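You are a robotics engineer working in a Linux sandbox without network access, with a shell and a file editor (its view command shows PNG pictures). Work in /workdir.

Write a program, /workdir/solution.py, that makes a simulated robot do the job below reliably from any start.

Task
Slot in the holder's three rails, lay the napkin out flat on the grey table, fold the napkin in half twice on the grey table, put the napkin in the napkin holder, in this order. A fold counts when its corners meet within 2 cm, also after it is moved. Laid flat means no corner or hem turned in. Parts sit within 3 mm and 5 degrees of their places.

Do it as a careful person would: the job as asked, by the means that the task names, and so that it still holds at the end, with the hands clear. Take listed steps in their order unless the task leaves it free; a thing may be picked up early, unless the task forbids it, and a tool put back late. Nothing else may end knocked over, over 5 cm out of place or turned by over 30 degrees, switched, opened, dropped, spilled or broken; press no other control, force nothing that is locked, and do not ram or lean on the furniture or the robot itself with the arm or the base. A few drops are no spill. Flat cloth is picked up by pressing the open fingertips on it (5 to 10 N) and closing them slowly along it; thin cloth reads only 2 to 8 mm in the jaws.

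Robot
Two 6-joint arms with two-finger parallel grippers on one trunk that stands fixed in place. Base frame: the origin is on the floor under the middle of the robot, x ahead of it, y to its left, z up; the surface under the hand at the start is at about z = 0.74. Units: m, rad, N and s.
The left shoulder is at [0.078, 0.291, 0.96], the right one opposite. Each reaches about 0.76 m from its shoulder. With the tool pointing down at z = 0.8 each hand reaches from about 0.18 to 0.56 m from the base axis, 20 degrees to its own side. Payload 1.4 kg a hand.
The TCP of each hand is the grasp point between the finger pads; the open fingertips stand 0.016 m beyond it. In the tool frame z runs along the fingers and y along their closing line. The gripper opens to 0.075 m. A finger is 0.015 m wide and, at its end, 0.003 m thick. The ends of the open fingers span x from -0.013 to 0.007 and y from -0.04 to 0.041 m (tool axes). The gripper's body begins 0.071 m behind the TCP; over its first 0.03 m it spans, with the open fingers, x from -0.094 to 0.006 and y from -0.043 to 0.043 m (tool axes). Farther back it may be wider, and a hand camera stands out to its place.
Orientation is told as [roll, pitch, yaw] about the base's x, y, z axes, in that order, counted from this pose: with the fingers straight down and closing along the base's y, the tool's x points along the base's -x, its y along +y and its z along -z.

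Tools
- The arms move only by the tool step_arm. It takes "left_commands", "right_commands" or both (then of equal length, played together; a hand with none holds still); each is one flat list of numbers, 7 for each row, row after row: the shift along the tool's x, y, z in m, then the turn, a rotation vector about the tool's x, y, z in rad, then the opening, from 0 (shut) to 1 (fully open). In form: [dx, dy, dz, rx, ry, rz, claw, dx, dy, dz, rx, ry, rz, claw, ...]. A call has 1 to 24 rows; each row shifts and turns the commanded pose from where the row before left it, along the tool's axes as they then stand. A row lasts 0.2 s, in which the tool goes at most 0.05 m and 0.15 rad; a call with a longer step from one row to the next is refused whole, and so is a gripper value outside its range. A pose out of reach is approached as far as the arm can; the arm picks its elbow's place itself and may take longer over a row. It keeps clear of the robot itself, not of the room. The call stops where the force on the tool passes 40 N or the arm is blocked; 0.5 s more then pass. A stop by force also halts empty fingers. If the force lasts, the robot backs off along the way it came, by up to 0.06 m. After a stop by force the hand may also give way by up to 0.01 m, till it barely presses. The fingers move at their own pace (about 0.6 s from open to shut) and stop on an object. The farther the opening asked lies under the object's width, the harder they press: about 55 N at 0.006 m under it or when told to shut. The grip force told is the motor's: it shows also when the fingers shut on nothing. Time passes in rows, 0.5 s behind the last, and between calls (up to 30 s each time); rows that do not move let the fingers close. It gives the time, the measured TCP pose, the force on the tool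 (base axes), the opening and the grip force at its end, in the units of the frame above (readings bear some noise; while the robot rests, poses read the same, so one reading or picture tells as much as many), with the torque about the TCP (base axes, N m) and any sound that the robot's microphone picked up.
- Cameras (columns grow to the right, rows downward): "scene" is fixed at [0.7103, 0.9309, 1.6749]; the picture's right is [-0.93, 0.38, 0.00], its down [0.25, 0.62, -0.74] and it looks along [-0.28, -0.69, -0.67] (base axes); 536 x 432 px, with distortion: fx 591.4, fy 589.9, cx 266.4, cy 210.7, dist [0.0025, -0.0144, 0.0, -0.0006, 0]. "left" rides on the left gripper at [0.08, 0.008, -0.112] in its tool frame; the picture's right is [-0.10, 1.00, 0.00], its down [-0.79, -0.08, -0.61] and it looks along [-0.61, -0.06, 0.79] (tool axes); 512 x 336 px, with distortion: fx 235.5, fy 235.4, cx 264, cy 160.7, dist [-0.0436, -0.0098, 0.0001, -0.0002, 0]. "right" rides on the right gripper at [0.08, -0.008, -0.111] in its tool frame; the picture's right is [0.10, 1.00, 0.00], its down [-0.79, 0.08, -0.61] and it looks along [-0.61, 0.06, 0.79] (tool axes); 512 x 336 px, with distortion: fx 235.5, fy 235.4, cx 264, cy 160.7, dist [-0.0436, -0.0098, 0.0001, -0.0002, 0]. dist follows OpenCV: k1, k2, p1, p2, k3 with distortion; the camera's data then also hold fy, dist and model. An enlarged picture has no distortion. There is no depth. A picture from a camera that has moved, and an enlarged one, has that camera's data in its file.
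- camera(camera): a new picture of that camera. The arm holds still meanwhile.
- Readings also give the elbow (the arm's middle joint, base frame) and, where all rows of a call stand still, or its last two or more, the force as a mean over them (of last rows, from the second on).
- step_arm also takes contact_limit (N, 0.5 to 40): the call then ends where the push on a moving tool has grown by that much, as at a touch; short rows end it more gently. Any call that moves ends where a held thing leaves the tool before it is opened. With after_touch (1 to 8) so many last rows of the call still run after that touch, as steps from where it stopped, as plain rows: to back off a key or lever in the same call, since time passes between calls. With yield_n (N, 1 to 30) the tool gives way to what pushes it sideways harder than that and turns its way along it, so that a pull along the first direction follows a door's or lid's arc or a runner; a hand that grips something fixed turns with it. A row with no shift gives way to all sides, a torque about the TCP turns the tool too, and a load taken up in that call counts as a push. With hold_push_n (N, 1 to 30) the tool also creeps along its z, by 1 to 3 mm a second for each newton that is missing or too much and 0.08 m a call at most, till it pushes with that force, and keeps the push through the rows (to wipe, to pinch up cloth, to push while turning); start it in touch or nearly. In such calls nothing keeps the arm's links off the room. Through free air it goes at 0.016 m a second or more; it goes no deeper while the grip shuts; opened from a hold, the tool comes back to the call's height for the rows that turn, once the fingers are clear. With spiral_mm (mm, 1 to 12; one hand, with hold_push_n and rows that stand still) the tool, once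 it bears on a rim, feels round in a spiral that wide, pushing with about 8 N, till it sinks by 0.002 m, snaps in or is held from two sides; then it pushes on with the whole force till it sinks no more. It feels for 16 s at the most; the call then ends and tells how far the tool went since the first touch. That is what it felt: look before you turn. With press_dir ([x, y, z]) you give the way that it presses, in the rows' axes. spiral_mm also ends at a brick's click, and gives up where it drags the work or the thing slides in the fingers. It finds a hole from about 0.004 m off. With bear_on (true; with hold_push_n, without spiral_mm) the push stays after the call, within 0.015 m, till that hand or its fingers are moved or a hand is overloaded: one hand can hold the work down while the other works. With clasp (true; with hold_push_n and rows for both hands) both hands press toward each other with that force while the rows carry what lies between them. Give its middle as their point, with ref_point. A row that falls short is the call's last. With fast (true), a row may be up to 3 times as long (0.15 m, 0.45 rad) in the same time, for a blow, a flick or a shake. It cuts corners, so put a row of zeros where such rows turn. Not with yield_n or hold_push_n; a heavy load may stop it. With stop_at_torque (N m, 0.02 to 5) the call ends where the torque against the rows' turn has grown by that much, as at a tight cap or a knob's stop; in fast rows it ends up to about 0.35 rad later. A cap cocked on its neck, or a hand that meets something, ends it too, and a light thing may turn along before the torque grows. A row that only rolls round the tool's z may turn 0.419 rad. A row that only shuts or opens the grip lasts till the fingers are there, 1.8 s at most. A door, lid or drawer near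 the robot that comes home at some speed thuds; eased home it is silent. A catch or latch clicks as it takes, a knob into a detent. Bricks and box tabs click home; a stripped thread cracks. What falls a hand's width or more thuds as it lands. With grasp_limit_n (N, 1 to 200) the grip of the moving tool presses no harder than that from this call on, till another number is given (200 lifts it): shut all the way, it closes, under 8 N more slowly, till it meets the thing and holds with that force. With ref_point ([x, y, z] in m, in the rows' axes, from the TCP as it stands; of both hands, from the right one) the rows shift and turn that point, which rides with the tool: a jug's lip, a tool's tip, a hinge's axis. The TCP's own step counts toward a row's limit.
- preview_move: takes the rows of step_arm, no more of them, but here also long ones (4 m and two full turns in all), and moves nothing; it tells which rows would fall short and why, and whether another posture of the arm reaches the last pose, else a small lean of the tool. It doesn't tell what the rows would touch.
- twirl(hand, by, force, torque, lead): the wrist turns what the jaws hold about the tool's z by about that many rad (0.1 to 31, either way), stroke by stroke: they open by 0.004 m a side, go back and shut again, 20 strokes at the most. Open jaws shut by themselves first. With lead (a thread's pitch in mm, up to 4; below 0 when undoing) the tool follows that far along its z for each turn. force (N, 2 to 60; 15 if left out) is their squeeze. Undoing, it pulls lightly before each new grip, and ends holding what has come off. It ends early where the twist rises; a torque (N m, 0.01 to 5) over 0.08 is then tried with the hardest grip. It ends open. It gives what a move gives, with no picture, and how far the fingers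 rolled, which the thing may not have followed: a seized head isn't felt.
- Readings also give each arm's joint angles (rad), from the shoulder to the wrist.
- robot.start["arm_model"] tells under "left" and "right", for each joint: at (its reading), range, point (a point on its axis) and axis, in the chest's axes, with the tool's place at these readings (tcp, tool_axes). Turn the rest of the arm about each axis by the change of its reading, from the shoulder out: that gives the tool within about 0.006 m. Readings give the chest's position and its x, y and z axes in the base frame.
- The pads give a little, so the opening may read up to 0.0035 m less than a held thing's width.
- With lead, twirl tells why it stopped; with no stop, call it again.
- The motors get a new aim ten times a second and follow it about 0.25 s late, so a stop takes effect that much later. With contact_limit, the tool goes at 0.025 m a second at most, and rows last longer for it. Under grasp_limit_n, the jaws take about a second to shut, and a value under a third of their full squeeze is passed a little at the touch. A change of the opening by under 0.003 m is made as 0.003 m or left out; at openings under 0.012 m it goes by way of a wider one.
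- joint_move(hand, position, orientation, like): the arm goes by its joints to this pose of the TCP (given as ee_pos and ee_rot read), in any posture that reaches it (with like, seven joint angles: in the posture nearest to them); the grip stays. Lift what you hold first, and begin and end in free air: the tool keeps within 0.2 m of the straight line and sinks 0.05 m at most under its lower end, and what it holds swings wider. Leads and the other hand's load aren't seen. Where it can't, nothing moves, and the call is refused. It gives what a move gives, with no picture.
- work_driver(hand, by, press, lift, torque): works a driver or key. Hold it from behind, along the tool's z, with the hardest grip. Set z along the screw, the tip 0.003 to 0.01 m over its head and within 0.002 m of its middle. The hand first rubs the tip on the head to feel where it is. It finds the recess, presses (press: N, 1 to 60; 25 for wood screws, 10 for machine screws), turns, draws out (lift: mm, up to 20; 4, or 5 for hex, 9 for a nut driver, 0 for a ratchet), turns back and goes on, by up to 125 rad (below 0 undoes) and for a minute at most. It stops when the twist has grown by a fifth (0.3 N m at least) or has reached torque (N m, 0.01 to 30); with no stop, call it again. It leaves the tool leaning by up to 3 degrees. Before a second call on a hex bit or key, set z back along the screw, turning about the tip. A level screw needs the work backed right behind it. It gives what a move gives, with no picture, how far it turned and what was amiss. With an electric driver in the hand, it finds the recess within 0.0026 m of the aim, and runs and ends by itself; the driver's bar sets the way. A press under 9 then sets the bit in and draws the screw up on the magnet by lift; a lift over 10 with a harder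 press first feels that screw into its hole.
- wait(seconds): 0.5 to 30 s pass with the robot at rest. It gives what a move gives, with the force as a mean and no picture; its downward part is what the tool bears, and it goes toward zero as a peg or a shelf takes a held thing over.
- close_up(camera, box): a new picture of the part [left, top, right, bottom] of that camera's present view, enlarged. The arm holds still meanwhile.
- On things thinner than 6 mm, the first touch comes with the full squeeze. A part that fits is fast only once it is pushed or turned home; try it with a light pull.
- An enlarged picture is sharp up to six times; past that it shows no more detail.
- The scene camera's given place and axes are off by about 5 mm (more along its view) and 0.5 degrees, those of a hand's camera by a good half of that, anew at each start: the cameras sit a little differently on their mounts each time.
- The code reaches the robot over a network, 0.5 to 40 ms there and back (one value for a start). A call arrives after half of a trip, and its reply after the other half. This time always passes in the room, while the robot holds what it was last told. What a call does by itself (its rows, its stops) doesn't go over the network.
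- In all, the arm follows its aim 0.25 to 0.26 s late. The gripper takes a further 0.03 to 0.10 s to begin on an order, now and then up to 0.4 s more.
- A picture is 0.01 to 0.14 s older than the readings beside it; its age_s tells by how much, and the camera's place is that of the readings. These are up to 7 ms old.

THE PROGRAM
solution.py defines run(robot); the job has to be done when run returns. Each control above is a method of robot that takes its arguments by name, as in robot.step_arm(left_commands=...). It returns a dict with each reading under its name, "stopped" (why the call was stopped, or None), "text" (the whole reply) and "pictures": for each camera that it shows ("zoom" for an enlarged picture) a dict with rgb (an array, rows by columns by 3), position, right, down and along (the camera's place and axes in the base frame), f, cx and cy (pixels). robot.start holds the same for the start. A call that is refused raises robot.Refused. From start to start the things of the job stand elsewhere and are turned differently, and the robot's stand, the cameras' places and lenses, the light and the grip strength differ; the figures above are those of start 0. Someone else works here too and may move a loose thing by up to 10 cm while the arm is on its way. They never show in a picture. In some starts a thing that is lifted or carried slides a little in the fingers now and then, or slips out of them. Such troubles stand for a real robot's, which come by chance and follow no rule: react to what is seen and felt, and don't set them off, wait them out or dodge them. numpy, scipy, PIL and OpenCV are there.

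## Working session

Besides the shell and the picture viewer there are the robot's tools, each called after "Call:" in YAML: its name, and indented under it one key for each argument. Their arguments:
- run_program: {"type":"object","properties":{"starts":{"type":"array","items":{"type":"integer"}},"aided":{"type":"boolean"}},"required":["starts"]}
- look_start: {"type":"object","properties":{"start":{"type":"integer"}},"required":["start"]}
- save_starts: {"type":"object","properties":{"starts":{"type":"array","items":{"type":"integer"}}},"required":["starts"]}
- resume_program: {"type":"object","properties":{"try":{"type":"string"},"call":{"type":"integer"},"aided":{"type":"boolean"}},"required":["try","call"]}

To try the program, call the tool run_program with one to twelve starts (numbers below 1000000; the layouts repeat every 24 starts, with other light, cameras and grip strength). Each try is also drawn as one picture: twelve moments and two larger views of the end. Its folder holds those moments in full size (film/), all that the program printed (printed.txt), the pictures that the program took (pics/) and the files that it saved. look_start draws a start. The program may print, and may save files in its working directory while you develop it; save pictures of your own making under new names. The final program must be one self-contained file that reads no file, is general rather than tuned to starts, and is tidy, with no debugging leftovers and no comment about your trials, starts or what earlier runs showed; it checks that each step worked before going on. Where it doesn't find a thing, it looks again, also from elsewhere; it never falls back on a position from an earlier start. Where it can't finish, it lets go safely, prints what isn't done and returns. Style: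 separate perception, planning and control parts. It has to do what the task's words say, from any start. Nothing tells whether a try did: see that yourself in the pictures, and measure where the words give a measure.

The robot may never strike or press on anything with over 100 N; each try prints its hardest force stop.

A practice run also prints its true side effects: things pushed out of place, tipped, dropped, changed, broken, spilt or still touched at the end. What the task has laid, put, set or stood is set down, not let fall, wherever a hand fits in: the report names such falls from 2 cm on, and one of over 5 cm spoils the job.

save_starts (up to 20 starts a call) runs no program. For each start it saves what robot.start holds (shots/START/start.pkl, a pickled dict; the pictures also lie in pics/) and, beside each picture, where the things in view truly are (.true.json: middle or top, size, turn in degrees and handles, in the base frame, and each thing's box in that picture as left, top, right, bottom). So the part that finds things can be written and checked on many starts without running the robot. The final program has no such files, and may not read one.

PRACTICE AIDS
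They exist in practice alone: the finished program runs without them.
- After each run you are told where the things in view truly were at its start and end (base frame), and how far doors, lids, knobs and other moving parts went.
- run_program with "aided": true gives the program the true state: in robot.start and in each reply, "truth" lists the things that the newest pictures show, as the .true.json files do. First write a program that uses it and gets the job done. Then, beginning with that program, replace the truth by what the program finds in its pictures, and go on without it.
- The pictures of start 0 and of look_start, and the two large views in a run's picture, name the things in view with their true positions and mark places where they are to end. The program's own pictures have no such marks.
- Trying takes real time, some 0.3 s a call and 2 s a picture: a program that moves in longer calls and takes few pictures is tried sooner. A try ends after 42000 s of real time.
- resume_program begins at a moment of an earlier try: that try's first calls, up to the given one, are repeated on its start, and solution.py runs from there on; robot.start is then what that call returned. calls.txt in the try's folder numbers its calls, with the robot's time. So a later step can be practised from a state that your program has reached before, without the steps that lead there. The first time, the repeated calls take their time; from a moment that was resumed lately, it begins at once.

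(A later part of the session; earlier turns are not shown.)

```bash
cd /workdir; cat parts/p72*; cat parts/p74*
```

```text
# =============================================================================
# The job: handling cloth
# =============================================================================

def tilted(pose, angle):
    """The pose with one finger lowered and the other raised."""
    return pose.turned(angle * unit(np.cross(pose.R[:, 1], UP)), pose @ FINGERTIP)


class ClothHands:
    """Pinches, lifts and lays the napkin."""

    PRESS = 8.0
    HOLDS = 0.0006

    def __init__(self, bench):
        self.bench, self.rig = bench, bench.rig

    def holding(self):
        return [arm for arm in self.bench.arms if arm.opening == 0 and arm.width > self.HOLDS]

    def touch_down(self, poses):
        """Lowers the fingertips from just over the table onto it. Gives the poses at the height where they stand."""
        for depth in (0.006, 0.014):
            down = {arm: Way(pose.shifted(-depth * UP)) for arm, pose in poses.items()
                    if depth < 0.01 or arm.miss[2] > -0.003}
            if down and not self.rig.move(down, speed=0.006, free=False):
                break
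        for arm in poses:
            arm.stay()
        return {arm: tip_pose(arm.tip, pose.R) for arm, pose in poses.items()}

    def rock(self, standing, on_table=()):
        """Presses the standing fingertips down, and rocks them till both bear."""
        self.rig.move(*[{arm: Way(tilted(pose, 0.01 * part), push=-self.PRESS * UP) for arm, pose in standing.items()}
                        for part in (1.0, 1.1, -1.0, -1.1, 0.0, 0.1)], speed=0.05, free=False)
        for arm in standing:
            log('  pressed', arm.name, ((arm.tip - standing[arm] @ FINGERTIP) * 1000).round(1), 'tilt %.1f' % np.degrees(arm.pose.R[2, 1]))  #DEV
            if arm in on_table:
                self.bench.calibration.add_touch(arm, TABLE_Z + 0.001)
            arm.stay()
            arm.lead[:3] = 0.0

    def pinch(self, poses, opening, on_table=(), within=np.inf, sweep=(0.0, 0.0, 0.0)):
        """Presses the open fingertips on the cloth, and shuts them while the hands shift by sweep.

        Gives the arms that hold none."""
        rig = self.rig
        if not rig.move({arm: Way(pose.shifted(0.015 * UP), opening) for arm, pose in poses.items()}, speed=0.025, settle=0.002):
            self.withdraw(poses)
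            return list(poses)
        standing = self.touch_down(poses)
        slips = {arm: at_height(standing[arm].p - pose.p, 0.0) for arm, pose in poses.items()}
        log('  slips', {a.name: (s @ poses[a].R[:, 1] * 1000).round(1) for a, s in slips.items()})  #DEV
        if any(abs(slips[arm] @ pose.R[:, 1]) > within for arm, pose in poses.items()):
            rig.move({arm: Way(arm.goal.shifted(0.012 * UP)) for arm in poses}, speed=0.012)
            rig.move({arm: Way(pose.shifted(0.015 * UP - slips[arm])) for arm, pose in poses.items()}, speed=0.025, settle=0.002)
            standing = self.touch_down({arm: pose.shifted(-slips[arm]) for arm, pose in poses.items()})
            log('  slips', {a.name: ((standing[a].p - p.p) @ p.R[:, 1] * 1000).round(1) for a, p in poses.items()})  #DEV
        self.rock(standing, on_table)
        ends = {arm: arm.goal.shifted(sweep) for arm in poses}
        for press in self.PRESS * np.array([0.9, 0.4, 0.1, -0.1]):
            done = rig.move({arm: Way(end, 0.0, -press * UP) for arm, end in ends.items()},
                            *[{arm: Way(push=-(press - less) * UP) for arm in poses} for less in (0.4, 0.8)],
                            speed=0.009, free=False)
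            if done and all(arm.squeeze > 30 or arm.width < self.HOLDS for arm in poses):
                break
        rig.move({arm: Way(arm.goal.shifted(0.012 * UP)) for arm in poses}, speed=0.012)
        peep(rig, 'shut', poses)  #DEV
        log('  widths', {a.name: a.width for a in poses}, opening)  #DEV
        return [arm for arm in poses if arm not in self.holding()]

    def unpinch(self, arms, opening):
        """Undoes a pinch: the fingertips press the cloth flat again as they open."""
        self.rig.move({arm: Way(arm.goal.shifted(-0.012 * UP), push=-4.0 * UP) for arm in arms},
                      {arm: Way(opening=opening, push=-4.2 * UP) for arm in arms}, speed=0.009, free=False)
        self.withdraw(arms)

    def withdraw(self, arms):
        for arm in arms:
            arm.stay()
        self.rig.move({arm: Way(arm.goal.shifted(0.015 * UP)) for arm in arms},
                      {arm: Way(backed_off(arm.goal.shifted(0.04 * UP), 0.04)) for arm in arms}, speed=0.025)

    def let_go(self, arms, opening=0.04):
        self.rig.move({arm: Way(arm.goal.shifted(0.001 * UP), opening) for arm in arms},
                      *[{arm: Way(arm.goal.shifted(rise * UP)) for arm in arms} for rise in (0.002, 0.004)], speed=0.025)
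        self.withdraw(arms)

    def smooth(self, poses, opening, ahead):
        """Presses the fingertips on the cloth and opens them wide, the one ahead drawing it taut."""
        self.rig.move({arm: Way(pose.shifted(0.035 * UP), opening) for arm, pose in poses.items()}, speed=0.02, settle=0.003)
        self.rig.move({arm: Way(pose.shifted(0.015 * UP)) for arm, pose in poses.items()}, speed=0.02)
        standing = self.touch_down(poses)
        self.rock(standing)
        peep(self.rig, 'pressed', poses)  #DEV
        log('  slips', {a.name: ((a.tip - p @ FINGERTIP) * 1000).round(1).tolist() for a, p in poses.items()})  #DEV
        self.rig.move({arm: Way(arm.goal.shifted((JAW_TRAVEL - opening) / 2 * ahead), JAW_TRAVEL, -0.8 * self.PRESS * UP) for arm in poses},
                      speed=0.009, free=False)
        peep(self.rig, 'drawn', poses)  #DEV
        self.withdraw(poses)

    @staticmethod
    def abreast(yaws, middle, across, span, tilt=0.0):
        """The leg that holds the hands so far apart about a middle; across points to the left hand.

        tilt leans the fingers away from the robot."""
        lean = np.clip(4 * (0.28 - span), 0.0, 0.6)
        return {arm: Way(tip_pose(middle + arm.side * span / 2 * across, rot(-tilt * across) @ carry_pose(middle, yaw, lean).R))
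                for arm, yaw in yaws.items()}

    def stretch(self, yaws, middle, across, span, most):
        """Draws the hands apart till the cloth between them is taut. Gives that span."""
        left, right = self.rig.left, self.rig.right
        reached = (left.tip - right.tip) @ across
        while span < most and len(self.holding()) == 2:
            span, before = min(span + 0.015, most), reached
            self.rig.move(self.abreast(yaws, middle, across, span), speed=0.015, free=False)
            reached = (left.tip - right.tip) @ across
            log(f'  stretch {span:.3f} reached {reached:.3f}', left.width, right.width)  #DEV
            if reached < span - 0.014 or reached < min(span - 0.006, before + 0.008):
                return reached - 0.004
        return span


class Spreader:
    """Lays the napkin out flat: takes two corners, lets it hang from them and draws it down on the table.

    A pinched hem keeps a curl toward its underside, and lands open only when that side comes up. So the hems are taken
    in turn, and every other round turns the napkin over."""

    HANG, FREE = 0.32, NAPKIN_SIDE - Grip.OPENING - 0.009
    FULL_SPAN = 0.285
    ACROSS = direction(np.pi / 2)
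    ROUNDS = 40

    def __init__(self, bench):
        self.bench, self.rig, self.hands = bench, bench.rig, ClothHands(bench)
        self.shun, self.turn_over = [], False

    def lay_flat(self):
        """Gives the napkin as a sheet, once it lies flat."""
        bench, best, stale = self.bench, 0.0, 0
        for _ in range(self.ROUNDS):
            DEV['round'] = _  #DEV
            sheet = bench.check_sheet(self.middle, SPREAD)
            if sheet is not None:
                checkpoint(bench, f'flat_{DEV["calls"]}')  #DEV
                return sheet
            DEV['tag'] = f'survey{_}'  #DEV
            napkin = bench.survey(self.middle)
            checkpoint(bench, f'round_{DEV["calls"]}')  #DEV
            if napkin is None or not napkin.found:
                raise Halt("the napkin was not found")
            share = napkin.area / NAPKIN_SIDE ** 2
            best, stale = (share, 0) if share > best + 0.04 else (best, stale + 1)
            log(f'AREA {share:.2f}')  #DEV
            afresh = stale > (3 if best < 0.75 else 9)
            self.try_once(napkin, afresh)
            best *= not afresh
        raise Halt("the napkin is not laid out flat")

    @property
    def near(self):
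        """How far ahead the near hem is to lie, for the left hand to reach the far one."""
        x, y, _ = self.bench.holder.p
        return max(np.interp(y, (0.15, 0.2), (0.22, 0.245)), x - TABLE_BEFORE + 0.008)

    @property
    def middle(self):
        return self.place(self.near + NAPKIN_SIDE / 2, 0.0)

    def place(self, x, height, width=NAPKIN_SIDE):
        """The middle of a hem that lies across the table, beside the holder."""
        return np.array([x, min(self.bench.holder.p[1] - BASE_HALF - 0.04, 0.04) - max(width, NAPKIN_SIDE) / 2, TABLE_Z + height])

    def aim(self, grips):
        """Hovers over the grips and finds their tips again from close by. Tells whether the cloth is still there."""
        self.bench.travel({grip.arm: hovering(grip.pose) for grip in grips}, JAW_TRAVEL)
        DEV['tag'] = 'hover'  #DEV
        for grip in grips:
            sight = Sight(self.rig.look(grip.arm.name))
            region = np.linalg.norm(TABLE_CHART.points(TABLE_Z) - grip.point, axis=-1) < 0.06
            near = [corner for corner in sight.corners(region)
                    if norm(corner.point - grip.corner.point) < 0.04 and corner.inward @ grip.corner.inward > 0.6]
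            corner = min(near, key=lambda c: c.flaw + 50 * norm(c.point - grip.corner.point), default=None)
            if corner is not None and corner.flaw < 3.5:
                log('  re-aim', grip.arm.name, ((corner.point - grip.corner.point) * 1000).round(), f'{grip.corner.flaw:.1f} -> {corner.flaw:.1f}')  #DEV
                corner.flaw = min(corner.flaw, grip.corner.flaw)
                grip.corner = corner
            if not grip.place(sight.cloth | ~sight.known & region, self.bench.holder):
                return False
        return True

    def take(self, grips):
        """Pinches the cloth at the grips. Gives those that hold it."""
        empty = grips
        for tilt in (0.0, 0.02, -0.02):
            if not empty or not self.aim(empty):
                break
            arms = self.hands.pinch({grip.arm: tilted(grip.pose, tilt) for grip in empty}, Grip.OPENING,
                                    [grip.arm for grip in empty if grip.corner.flaw < 1.8])
            empty = [grip for grip in empty if grip.arm in arms]
        return [grip for grip in grips if grip not in empty]

    def tow(self, arm):
        """Lets the napkin hang from one hand and lays it down across the table."""
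        first, last = self.place(0.42, self.HANG) + 0.1 * self.ACROSS, self.place(0.42, 0.015) - 0.2 * self.ACROSS
        if arm is self.rig.left:
            first[1], last[1] = max(last[1], -0.22), first[1] + 0.03
        yaw = np.clip(tool_yaw(arm.goal), *np.sort([-1.6 * arm.side, 0.6 * arm.side]))
        self.rig.go(arm, arm.goal.shifted(max(0.0, TABLE_Z + 0.1 - arm.tip[2]) * UP))
        self.bench.rest([self.rig.other(arm)])
        self.bench.travel({arm: carry_pose(first, yaw)})
        self.rig.go(arm, carry_pose(last, yaw), speed=0.03)
        self.hands.let_go([arm], 0.04)

    def hang(self, grips, top):
        """Lifts both grips till the hem hangs across at top, and draws it taut. Gives the hands' yaws and span."""
        rig, hands = self.rig, self.hands
        begin = {grip.arm: tool_yaw(grip.pose) for grip in grips}
        yaws = {grip.arm: begin[grip.arm] + wrap(-grip.arm.side * np.pi / 2 - heading(grip.hem)) for grip in grips}
        line, middle = rig.left.tip - rig.right.tip, at_height((rig.left.tip + rig.right.tip) / 2, TABLE_Z + 0.12)
        span = min(norm(line) - 0.005, 0.33)
        rig.move({arm: Way(arm.goal.shifted(0.08 * UP)) for arm in yaws},
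                 *[hands.abreast({arm: begin[arm] + part * (yaws[arm] - begin[arm]) for arm in yaws}, middle + part * (top - middle),
                                 direction(heading(line) + part * wrap(np.pi / 2 - heading(line))), span + part * max(0.0, 0.18 - span))
                   for part in (0.25, 0.5, 0.75, 1.0)], speed=0.03)
        span = hands.stretch(yaws, top, self.ACROSS, max(span, 0.18), 0.4)
        zoom(rig, 'z-hang', top - 0.15 * UP, 0.2); log(f'HANG span {span:.3f} yaws {np.round(list(yaws.values()), 2)}')  #DEV
        return yaws, span

    def draw_down(self, yaws, span, stations):
        """Takes both hands through stations of x, height and tilt. Tells whether they still hold the napkin."""
        if len(self.hands.holding()) == 2:
            self.rig.move(*[self.hands.abreast(yaws, self.place(x, height, span + 0.025), self.ACROSS, span, tilt)
                            for x, height, tilt in stations], speed=0.025, free=False)
        return len(self.hands.holding()) == 2

    def lay(self, grips, sense):
        """Draws the hanging napkin down on the table, away from the robot (sense 1) or toward it (-1).

        Gives where each hand let go, or None if one lost it."""
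        if sense > 0:
            first, last, tilt = 0.205, self.near + self.FREE, 0.0
        else:
            first, last, tilt = self.near + 0.41, self.near + NAPKIN_SIDE - self.FREE, 0.8
        yaws, span = self.hang(grips, self.place(first + 0.08 * sense, self.HANG))
        touched = (last - sense * (self.FREE - 0.035), self.FREE - 0.015, 0.7 * tilt)
        stations = [(first, self.FREE + 0.035, tilt), (first, self.FREE + 0.015, tilt), *np.linspace(touched, (last, 0.015, 0.3 * sense), 5)]
        if not self.draw_down(yaws, span, stations):
            return None
        peep(self.rig, 'landed', yaws)  #DEV
        ends = {arm: at_height(arm.tip, TABLE_Z) for arm in yaws}
        self.hands.let_go(list(yaws))
        return ends

    def flatten(self, ends, ahead):
        """Smooths out the pleat that the pinches left at these ends of the hem ahead."""
        holder, opening, poses = self.bench.holder, 0.045, {}
        for arm, end in ends.items():
            DEV['tag'] = 'tab'  #DEV
            corner = find_tip(Sight(self.rig.look(arm.name), TABLE_Z + 0.002), end + 0.02 * ahead, unit(ahead + 0.6 * arm.side * self.ACROSS))
            log('  tab', arm.name, corner is not None and ((corner - end) * 1000).round())  #DEV
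            if corner is not None:
                point = corner - (0.012 + opening / 2) * ahead - 0.025 * arm.side * self.ACROSS
                poses[arm] = pinch_pose(arm, point, -arm.side * np.pi / 2, 0.27, holder)[0]
        poses = {arm: pose for arm, pose in poses.items() if pose is not None}
        log('FIX', [arm.name for arm in poses])  #DEV
        if poses:
            self.hands.smooth(poses, opening, ahead)

    def try_once(self, napkin, afresh):
        """Takes the napkin up and lays it down again; afresh, by one corner alone."""
        rig, holder = self.rig, self.bench.holder
        grips = (not afresh and choose_grips(napkin, rig.left, rig.right, holder, self.shun)
                 or choose_tow(napkin, self.bench.arms, holder, self.shun))
        if not grips:
            raise Halt("the napkin lies out of reach")
        sense = 1 if len(grips) == 2 and trails_near(grips, napkin) != self.turn_over else -1
        DEV['peep'] = len(grips) == 2 and hold_hem(grips) and 'judge' in DEV and not self.turn_over  #DEV
        log('GRIPS', [(g.corner.point[:2].round(3).tolist(), round(g.corner.flaw, 1), round(float(g.cost), 2)) for g in grips], f"{'away' if sense > 0 else 'toward'}{'f' * self.turn_over}{'*' * (len(grips) == 2 and hold_hem(grips))}:{corner_ids(grips)}")  #DEV
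        self.bench.rest([rig.other(grips[0].arm)] if len(grips) == 1 else [])
        held = self.take(grips)
        ends = self.lay(held, sense) if len(held) == 2 else None
        if ends is not None:
            ahead = sense * direction(0.0)
            if not self.turn_over and self.FULL_SPAN < norm(ends[rig.left] - ends[rig.right]) < NAPKIN_SIDE:
                zoom(self.rig, 'z-let', self.middle, 0.22)  #DEV
                self.flatten(ends, ahead)
            self.shun, self.turn_over = [(end + 0.02 * ahead, 2.0) for end in ends.values()], not self.turn_over
        elif self.hands.holding():
            log('TOW')  #DEV
            self.tow(self.hands.holding()[0])
            self.shun, self.turn_over = [], False
        else:
            log('TAKE failed')  #DEV
            self.shun += [(grip.corner.point, 2.0) for grip in grips]
```

```bash
cd /workdir; cat parts/p78*; cat parts/p44*; cat parts/p90*; cat exp_full.py
```

```text
class Folder:
    """Folds the napkin in half: pinches up its middle line, lifts that, and lays both halves down behind it."""

    TILT = 0.5
    HALF = NAPKIN_SIDE / 2 - 0.001

    def __init__(self, bench):
        self.bench, self.rig, self.hands = bench, bench.rig, ClothHands(bench)

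    def look_over(self, arm, sheet, yaw, z):
        """The sheet, which stands so high, as this arm's camera sees it from above. None if it is not there."""
        pose = view_pose(arm, sheet.frame.p - (sheet.half[1] - 0.08) * direction(yaw), yaw, 0.3, 0.25)
        if pose is None:
            return sheet
        self.bench.travel({arm: pose}, JAW_TRAVEL)
        DEV['tag'] = 'over'  #DEV
        points = sheet.outline_in(Sight(self.rig.look(arm.name), z))
        seen = sheet.fitted(points) if len(points) > 150 else None
        if seen: log('  over', arm.name, len(points), ((sheet.frame.inverse() @ seen.frame).p * 1000).round(1), round(seen.frame.yaw - sheet.frame.yaw, 3), (seen.half * 2000).round())  #DEV
        return seen if seen is not None and norm(seen.frame.p - sheet.frame.p) < 0.04 else None

    def find_middle(self, arm, sheet, pose):
        """Where the middle line ends on this arm's side: it looks at both corners, with the hand standing as in pose.

        The sheet's x runs across the middle line. Gives None if it sees neither corner."""
        side, found = np.sign((sheet.frame.inverse() @ pose.p)[1]), []
        seen = self.look_over(arm, sheet, tool_yaw(pose), TABLE_Z + 0.002)
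        if seen is None:
            return None
        for end in (-1, 1):
            hovers = (arm.chain.solve(pose.shifted(end * run * sheet.frame.R[:, 0] + 0.06 * UP))[0] for run in (0.13, 0.1, 0.07, 0.04))
            hover = next((arm.chain.forward(q) for q in hovers if arm.chain.off_stand(q) > 0.035), None)
            if hover is not None:
                self.bench.travel({arm: hover}, JAW_TRAVEL)
                DEV['tag'] = 'corner'  #DEV
                points = seen.outline_in(Sight(self.rig.look(arm.name)))
                points = points[np.linalg.norm(points - seen.at(end, side), axis=1) < 0.1]
                if len(points) > 70:
                    found.append(seen.fitted(points, 1e-4).at(end, side) - end * self.HALF * seen.frame.R[:, 0])
                log('  corner', arm.name, end, len(points), ((found[-1] - sheet.at(0, side)) @ sheet.frame.R * 1000).round(1) if found else '')  #DEV
        return np.mean(found, axis=0) if found else None

    def lay(self, arms, crease, bite, over=0.03):
        """Lifts the pinched line till the hems hang clear by over, and draws it down to the pose crease, whose x points at the hems.

        bite is how far the cloth reaches up between the fingers."""
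        rig, free = self.rig, self.HALF - bite
        across = heading(arms[0].tip - arms[1].tip) + np.pi / 2 if len(arms) == 2 else heading(arms[0].pose.R[:, 1])
        line = flat_pose(np.mean([arm.tip for arm in arms], axis=0), crease.yaw + wrap(across - crease.yaw, np.pi))
        holds = {arm: line.inverse() @ arm.pose for arm in arms}

        def legs(frames):
            return [{arm: Way(frame @ hold) for arm, hold in holds.items()} for frame in frames]

        def station(back, height, tilt=self.TILT):
            frames = [crease @ Pose([bite + back, 0.0, height], rot([0.0, -tilt - more, 0.0])) for more in (0.0, 0.2, 0.4, 0.6)]
            return next((frame for frame in frames if back < 0.05 or all(arm.chain.reaches(frame @ hold) for arm, hold in holds.items())),
                        frames[-1])

        top = station(free + 0.095, free + 0.012)
        rising = [line.toward(top, part) for part in (0.0, 0.15, 0.4, 0.7, 1.0)]
        heights = crease.p[2] + (free + over) * np.array([0.4, 0.7, 1.0, 1.0, 1.0])
        rig.move(*legs([Pose(at_height(frame.p, z), frame.R) for frame, z in zip(rising, heights)]), speed=0.02)
        zoom(rig, 'z-lifted', top.p - 0.04 * UP); log('  widths', [a.width for a in arms])  #DEV
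        rig.move(*legs([top, station(free - 0.03, free - 0.02), station(0.012, 0.025), station(-0.003, 0.012)]), speed=0.015, settle=0.003)
        zoom(rig, 'z-laid', crease @ [0.08, 0, 0]); log('  widths', [a.width for a in arms])  #DEV
        rig.move({arm: Way(opening=0.018) for arm in arms},
                 *legs([station(-0.007, 0.012), station(-bite - 0.005, 0.02, 0.2), station(-bite, 0.08, 0.1)]), speed=0.012)

    def fold(self, sheet, crease, insets, opening, least):
        """Folds the sheet across its x, so that the crease lies at this pose. Jaws that hold all its layers read least or more.

        Tells whether it got hold of the sheet."""
        rig, holder = self.rig, self.bench.holder
        ends = sorted((sheet.at(0, side) for side in (-1, 1)), key=lambda end: end[0] - end[1])
        insets = dict(zip((rig.left, rig.right), (inset * unit(sheet.frame.p - end) for inset, end in zip(insets, ends))))
        poses = plan_line({arm: end + inset for end, (arm, inset) in zip(ends, insets.items())}, holder)
        if poses is None:
            log('FOLD no plan')  #DEV
            return False
        for arm, pose in poses.items():
            self.bench.rest([rig.other(arm)])
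            middle = self.find_middle(arm, sheet, pose)
            if middle is None:
                log('FOLD no middle')  #DEV
                return False
            poses[arm] = tip_pose(middle + insets[arm], pose.R)
        log('FOLD', {a.name: (p @ FINGERTIP).round(3).tolist() + [round(tool_yaw(p), 2), round(float(np.arccos(-p.R[2, 2])), 2)] for a, p in poses.items()})  #DEV
        self.bench.travel({arm: hovering(pose) for arm, pose in poses.items()}, opening)
        for _ in range(3):
            self.hands.pinch(poses, opening, within=0.0025)
            if all(arm.width >= least for arm in poses):
                zoom(rig, 'z-pinched', sheet.frame.p)  #DEV
                self.lay(list(poses), crease, opening / 2)
                return True
            self.hands.unpinch(poses, opening)
            zoom(rig, 'z-unpinched', sheet.frame.p)  #DEV
        return False

    def fold_twice(self, sheet):
        """Gives the quarter, with its x pointing from the last crease to the hems. None if a fold did not come out right."""
        bench, holder = self.bench, self.bench.holder
        half = flat_pose([0.425, min(holder.p[1] - 0.335, -0.14), TABLE_Z], -0.55)
        if not self.fold(sheet, half @ Pose([-self.HALF / 2, 0.0, 0.0]), (0.018, 0.018), 0.056, ClothHands.HOLDS):
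            return None
        sheet = bench.check_sheet(half.p, HALVED)
        checkpoint(bench, f'fold1_{DEV["calls"]}'); fold_truth('FOLD1')  #DEV
        crease = flat_pose([0.34, min(holder.p[1] - 0.31, -0.16), TABLE_Z], 0.25)
        if sheet is None or not self.fold(sheet, crease, (0.018, 0.022), 0.074, 0.0021):
            return None
        sheet = bench.check_sheet(crease @ [self.HALF / 2, 0.0, 0.0], QUARTERED)
        checkpoint(bench, f'fold2_{DEV["calls"]}'); fold_truth('FOLD2')  #DEV
        return sheet

    def take_crease(self, arm, crease, bite):
        """Pins the folded napkin with one finger, bite inside the crease, and sweeps the crease up to it with the other."""
        opening, inward = bite + 0.016, crease.R[:, 0]
        pose = pinch_pose(arm, crease.p + (bite - opening / 2) * inward, crease.yaw - np.pi / 2, 0.0, self.bench.holder)[0]
        if pose is None:
            return False
        self.bench.travel({arm: hovering(pose)}, opening)
        return not self.hands.pinch({arm: pose}, opening, within=0.003, sweep=opening / 2 * inward)

    def put_in_holder(self, sheet):
        """Carries the quarter by its crease and lays it in the holder. Tells whether it lies there, still folded."""
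        bench, arm = self.bench, self.rig.left
        bench.look_at_holder(arm)
        sheet = self.look_over(arm, sheet, sheet.frame.yaw - np.pi / 2, TABLE_Z + 0.012)
        if sheet is None or not self.take_crease(arm, flat_pose(sheet.at(-1, 0), sheet.frame.yaw), 0.048):
            return False
        zoom(self.rig, 'z-taken', sheet.frame.p)  #DEV
        self.lay([arm], bench.holder @ Pose([-0.095, 0.0, BASE_TOP]), 0.04, over=0.06)
        sheet = bench.check_sheet(bench.holder @ [0.0, 0.0, BASE_TOP], QUARTERED)
        checkpoint(bench, f'put_{DEV["calls"]}'); fold_truth('PUT')  #DEV
        return sheet is not None and np.abs(bench.holder.inverse() @ sheet.frame.p)[:2].max() < 0.03


# =============================================================================
# Planning: where to take the napkin
# =============================================================================

class Grip:
    """A pinch of cloth next to a tip of its outline. It raises a pleat along the hem that runs toward `toward`."""

    OPENING, TAB = 0.066, 0.003

    def __init__(self, arm, corner, toward):
        self.arm, self.corner, self.toward = arm, corner, toward
        self.pose, self.cost = None, np.inf

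    @property
    def point(self):
        return self.pose @ FINGERTIP

    @property
    def at_corner(self):
        return self.corner.flaw < 2.6

    @property
    def hem(self):
        return max(self.corner.hems, key=lambda hem: hem @ self.toward) if self.at_corner else self.toward

    def plan(self, cloth, holder, lean=0.0):
        """Finds how the hand can stand at the tip, and where. Tells whether it can."""
        point = self.corner.point + 0.055 * self.corner.inward - 0.025 * self.hem
        self.pose, self.cost = pinch_pose(self.arm, at_height(point, TABLE_Z), heading(self.hem), 1.6, holder, lean)
        return self.pose is not None and self.place(cloth, holder)

    def place(self, cloth, holder, margin=0.006):
        """Shifts the pinch to the place nearest to the tip that has both fingers on the cloth. Tells whether there is one."""
        tip, closing = self.corner.point, self.pose.R[:, 1]
        pads = np.array([side * (self.OPENING / 2 + self.TAB) * closing + s * unit(np.cross(closing, UP))
                         for side in (-1, 1) for s in (-0.006, 0.006)])
        shifts = Chart((-0.07, -0.07), (0.07, 0.07), 0.002).points(0.0).reshape(-1, 3)
        depth = ndimage.distance_transform_edt(cloth) * TABLE_CHART.cell
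        index = TABLE_CHART.index((tip + shifts)[:, None] + pads)
        fits = ndimage.map_coordinates(depth, np.moveaxis(index, -1, 0), order=1).min(axis=1) > margin
        fits &= np.abs(holder.inverse() @ ((tip + shifts)[:, None] + pads))[..., :2].max(axis=-1).min(axis=1) > BASE_HALF + 0.012
        fits &= ((tip + shifts)[:, None] + pads)[..., 0].min(axis=1) > holder.p[0] - TABLE_BEFORE + 0.005
        if not fits.any():
            return False
        point = at_height(tip + shifts[fits][np.linalg.norm(shifts[fits], axis=1).argmin()], TABLE_Z)
        pose = tip_pose(point, self.pose.R)
        if not can_pinch(self.arm, pose, holder):
            pose = pinch_pose(self.arm, point, tool_yaw(pose), 0.27, holder)[0]
        self.pose = self.pose if pose is None else pose
        return pose is not None


def backed_off(pose, back=0.09):
    return pose.shifted(-back * pose.R[:, 2])


def hovering(pose):
    return pose.shifted(0.08 * UP)


def grip_choices(napkin):
    """The corner-like tips, and the outermost points all round."""
    choices = [corner for corner in napkin.corners if corner.flaw < 3.5]
    for angle in np.arange(0, 2 * np.pi, np.pi / 8):
        tip = napkin.points[(napkin.points @ direction(angle)).argmax()]
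        if all(norm(tip - other.point) > 0.03 for other in choices):
            inward = unit(napkin.points[np.linalg.norm(napkin.points - tip, axis=1) < 0.04].mean(axis=0) - tip)
            choices.append(Corner(tip, inward, (rot(0.7 * UP) @ inward, rot(-0.7 * UP) @ inward), 4.5))
    return choices


def pair_cost(one, two, shun):
    """Small for two tips that may well be the corners of one hem, with one on the left."""
    line, span = unit(two.point - one.point), norm(two.point - one.point)
    cost = 6 * max(0.0, NAPKIN_SIDE - span) + 60 * max(0.0, span - NAPKIN_SIDE - 0.03) + 0.6 * (1 + line[1])
    for corner, toward in ((one, line), (two, -line)):
        cost += np.clip(corner.flaw, 1.4, 4.5) + sum(weight for tip, weight in shun if norm(corner.point - tip) < 0.06)
        cost += 4 * (1 - max(hem @ toward for hem in corner.hems))
    return cost - 1.5 * min(np.cross(line, one.inward)[2] * np.cross(line, two.inward)[2], 0.4)


def choose_grips(napkin, left, right, holder, shun=()):
    """A grip for each hand, as likely as can be on two corners of one hem. None if there is no pair.

    shun lists tips, each with what it costs to take it."""
    choices = grip_choices(napkin)
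    pairs = [(pair_cost(one, two, shun), one, two) for one in choices for two in choices
             if norm(two.point - one.point) > 0.15 and unit(two.point - one.point)[1] < -0.1]
    best, beyond = (np.inf, None), set()
    for cost, one, two in sorted(pairs, key=lambda pair: pair[0])[:40]:
        if cost > best[0]:
            break
        grips = [Grip(left, one, unit(two.point - one.point)), Grip(right, two, unit(one.point - two.point))]
        for lean in (0.0, 0.3, 0.6):
            for grip in grips:
                if (grip.arm, grip.corner) in beyond or not grip.plan(napkin.mask, holder, lean):
                    beyond.add((grip.arm, grip.corner))
            if any((grip.arm, grip.corner) in beyond for grip in grips):
                break
            if clearance({grip.arm: grip.pose for grip in grips}) > 0.035:
                best = min(best, (cost + sum(max(0.0, grip.cost - 0.4) for grip in grips), grips), key=lambda pair: pair[0])
                break
    return best[1]


def hold_hem(grips):
    """Whether the grips take two corners squarely."""
    return all(grip.at_corner and abs(wrap(tool_yaw(grip.pose) - heading(grip.hem))) < 0.4 for grip in grips)


def trails_near(grips, napkin):
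    """Whether the napkin lies on the robot's side of the hands, once these stand abreast."""
    return np.cross(grips[1].point - grips[0].point, napkin.centre - grips[0].point)[2] < 0


def choose_tow(napkin, arms, holder, shun=()):
    """A grip for one hand, on the likeliest corner that it reaches, in a list that is empty if there is none."""
    def cost(corner):
        return corner.flaw + sum(weight for tip, weight in shun if norm(corner.point - tip) < 0.06)

    for corner in sorted(grip_choices(napkin), key=cost):
        for arm in sorted(arms, key=lambda arm: norm((corner.point - arm.chain.base)[:2])):
            grip = Grip(arm, corner, outward(arm, corner.point))
            if grip.plan(napkin.mask, holder):
                return [grip]
    return []


def plan_line(points, holder):
    """Poses for both hands, the left one first, that pinch up one ridge between their points. None if there are none.

    On a long ridge both cameras stand outside. On a short one the hands stand one behind the other and lean apart."""
    (left, one), (right, two) = points.items()
    yaws = {left: heading(two - one), right: heading(one - two) if norm(two - one) > 0.2 else heading(two - one)}
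    choices = []
    for arm, point in points.items():
        poses = [(abs(lean), carry_pose(point, yaws[arm], lean)) for lean in np.arange(-5, 8) * 0.1]
        choices.append([(cost, pose, arm.chain.solve(pose)[0]) for cost, pose in poses if can_pinch(arm, pose, holder)])
    pairs = sorted(((a, b) for a in choices[0] for b in choices[1]), key=lambda pair: pair[0][0] ** 2 + 2 * pair[1][0] ** 2)
    return next(({left: a[1], right: b[1]} for gap in (0.042, 0.03, 0.02) for a, b in pairs
                 if arms_apart({left: a[2], right: b[2]}) > gap), None)


# =============================================================================
# The job: from start to end
# =============================================================================

def stow_napkin(bench):
    """Lays the napkin flat, folds it twice and puts it in the holder. Starts over where a step goes wrong."""
    folder = Folder(bench)
    for _ in range(4):
        quarter = folder.fold_twice(Spreader(bench).lay_flat())
        if quarter is not None and folder.put_in_holder(quarter):
            return
    raise Halt("the napkin does not lie folded in the holder")


def stand_clear(bench):
    """Lowers what a hand still holds to the table, lets go of it, and takes both hands out of the way."""
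    hands = ClothHands(bench)
    for arm in hands.holding():
        bench.rig.go(arm, arm.goal.shifted((TABLE_Z + 0.01 - arm.tip[2]) * UP), speed=0.01, free=False)
        hands.let_go([arm])
    bench.rest(bench.arms)


def run(robot):
    robot = Counted(robot); DEV['limit'] = 9000; DEV['truth'] = robot.start.get('truth')  #DEV
    bench = Bench(robot)
    try:
        bench.find_holder()
        RailFitter(bench).fit_all()
        stow_napkin(bench)
    except (Halt, robot.Refused) as trouble:
        print(f"Not done: {trouble}.")
    else:
        print("Done: the rails are slotted in and the folded napkin lies in the holder.")
    stand_clear(bench)
def run(robot):
    DEV['limit']=1800; DEV['truth']=robot.start.get('truth'); b=Bench(Counted(robot)); k=start_number()
    def judge(b,sheet,layers):
        DEV['peep']=False; t=truth('napkin')
        if not t: return False
        c=corners_true(); sides=np.linalg.norm(c-np.roll(c,1,0),axis=1); gaps=np.sort(np.linalg.norm(c[:,None]-c[None],axis=-1)[np.triu_indices(4,1)])
        if layers>1:
            DEV['tag']=f'surveyL{layers:.0f}'; b.survey(sheet.frame.p)
            return gaps[1]<.025 if layers==2 else gaps[-1]<.035
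        return t[0]['lies_open']>=.96 and sides.min()>.317
    DEV['judge']=judge
    try:
        b.find_holder(); checkpoint(b,'cal'); RailFitter(b).fit_all(); checkpoint(b,'rails')
        for _ in range(3):
            f=Folder(b); q=f.fold_twice(Spreader(b).lay_flat())
            if q is not None: log('DONE',f.put_in_holder(q)); break
    except KeyboardInterrupt: log('watchdog')
    except Halt as e: log('HALT',e)
    except Exception:
        import traceback; log('ERROR',traceback.format_exc())
```

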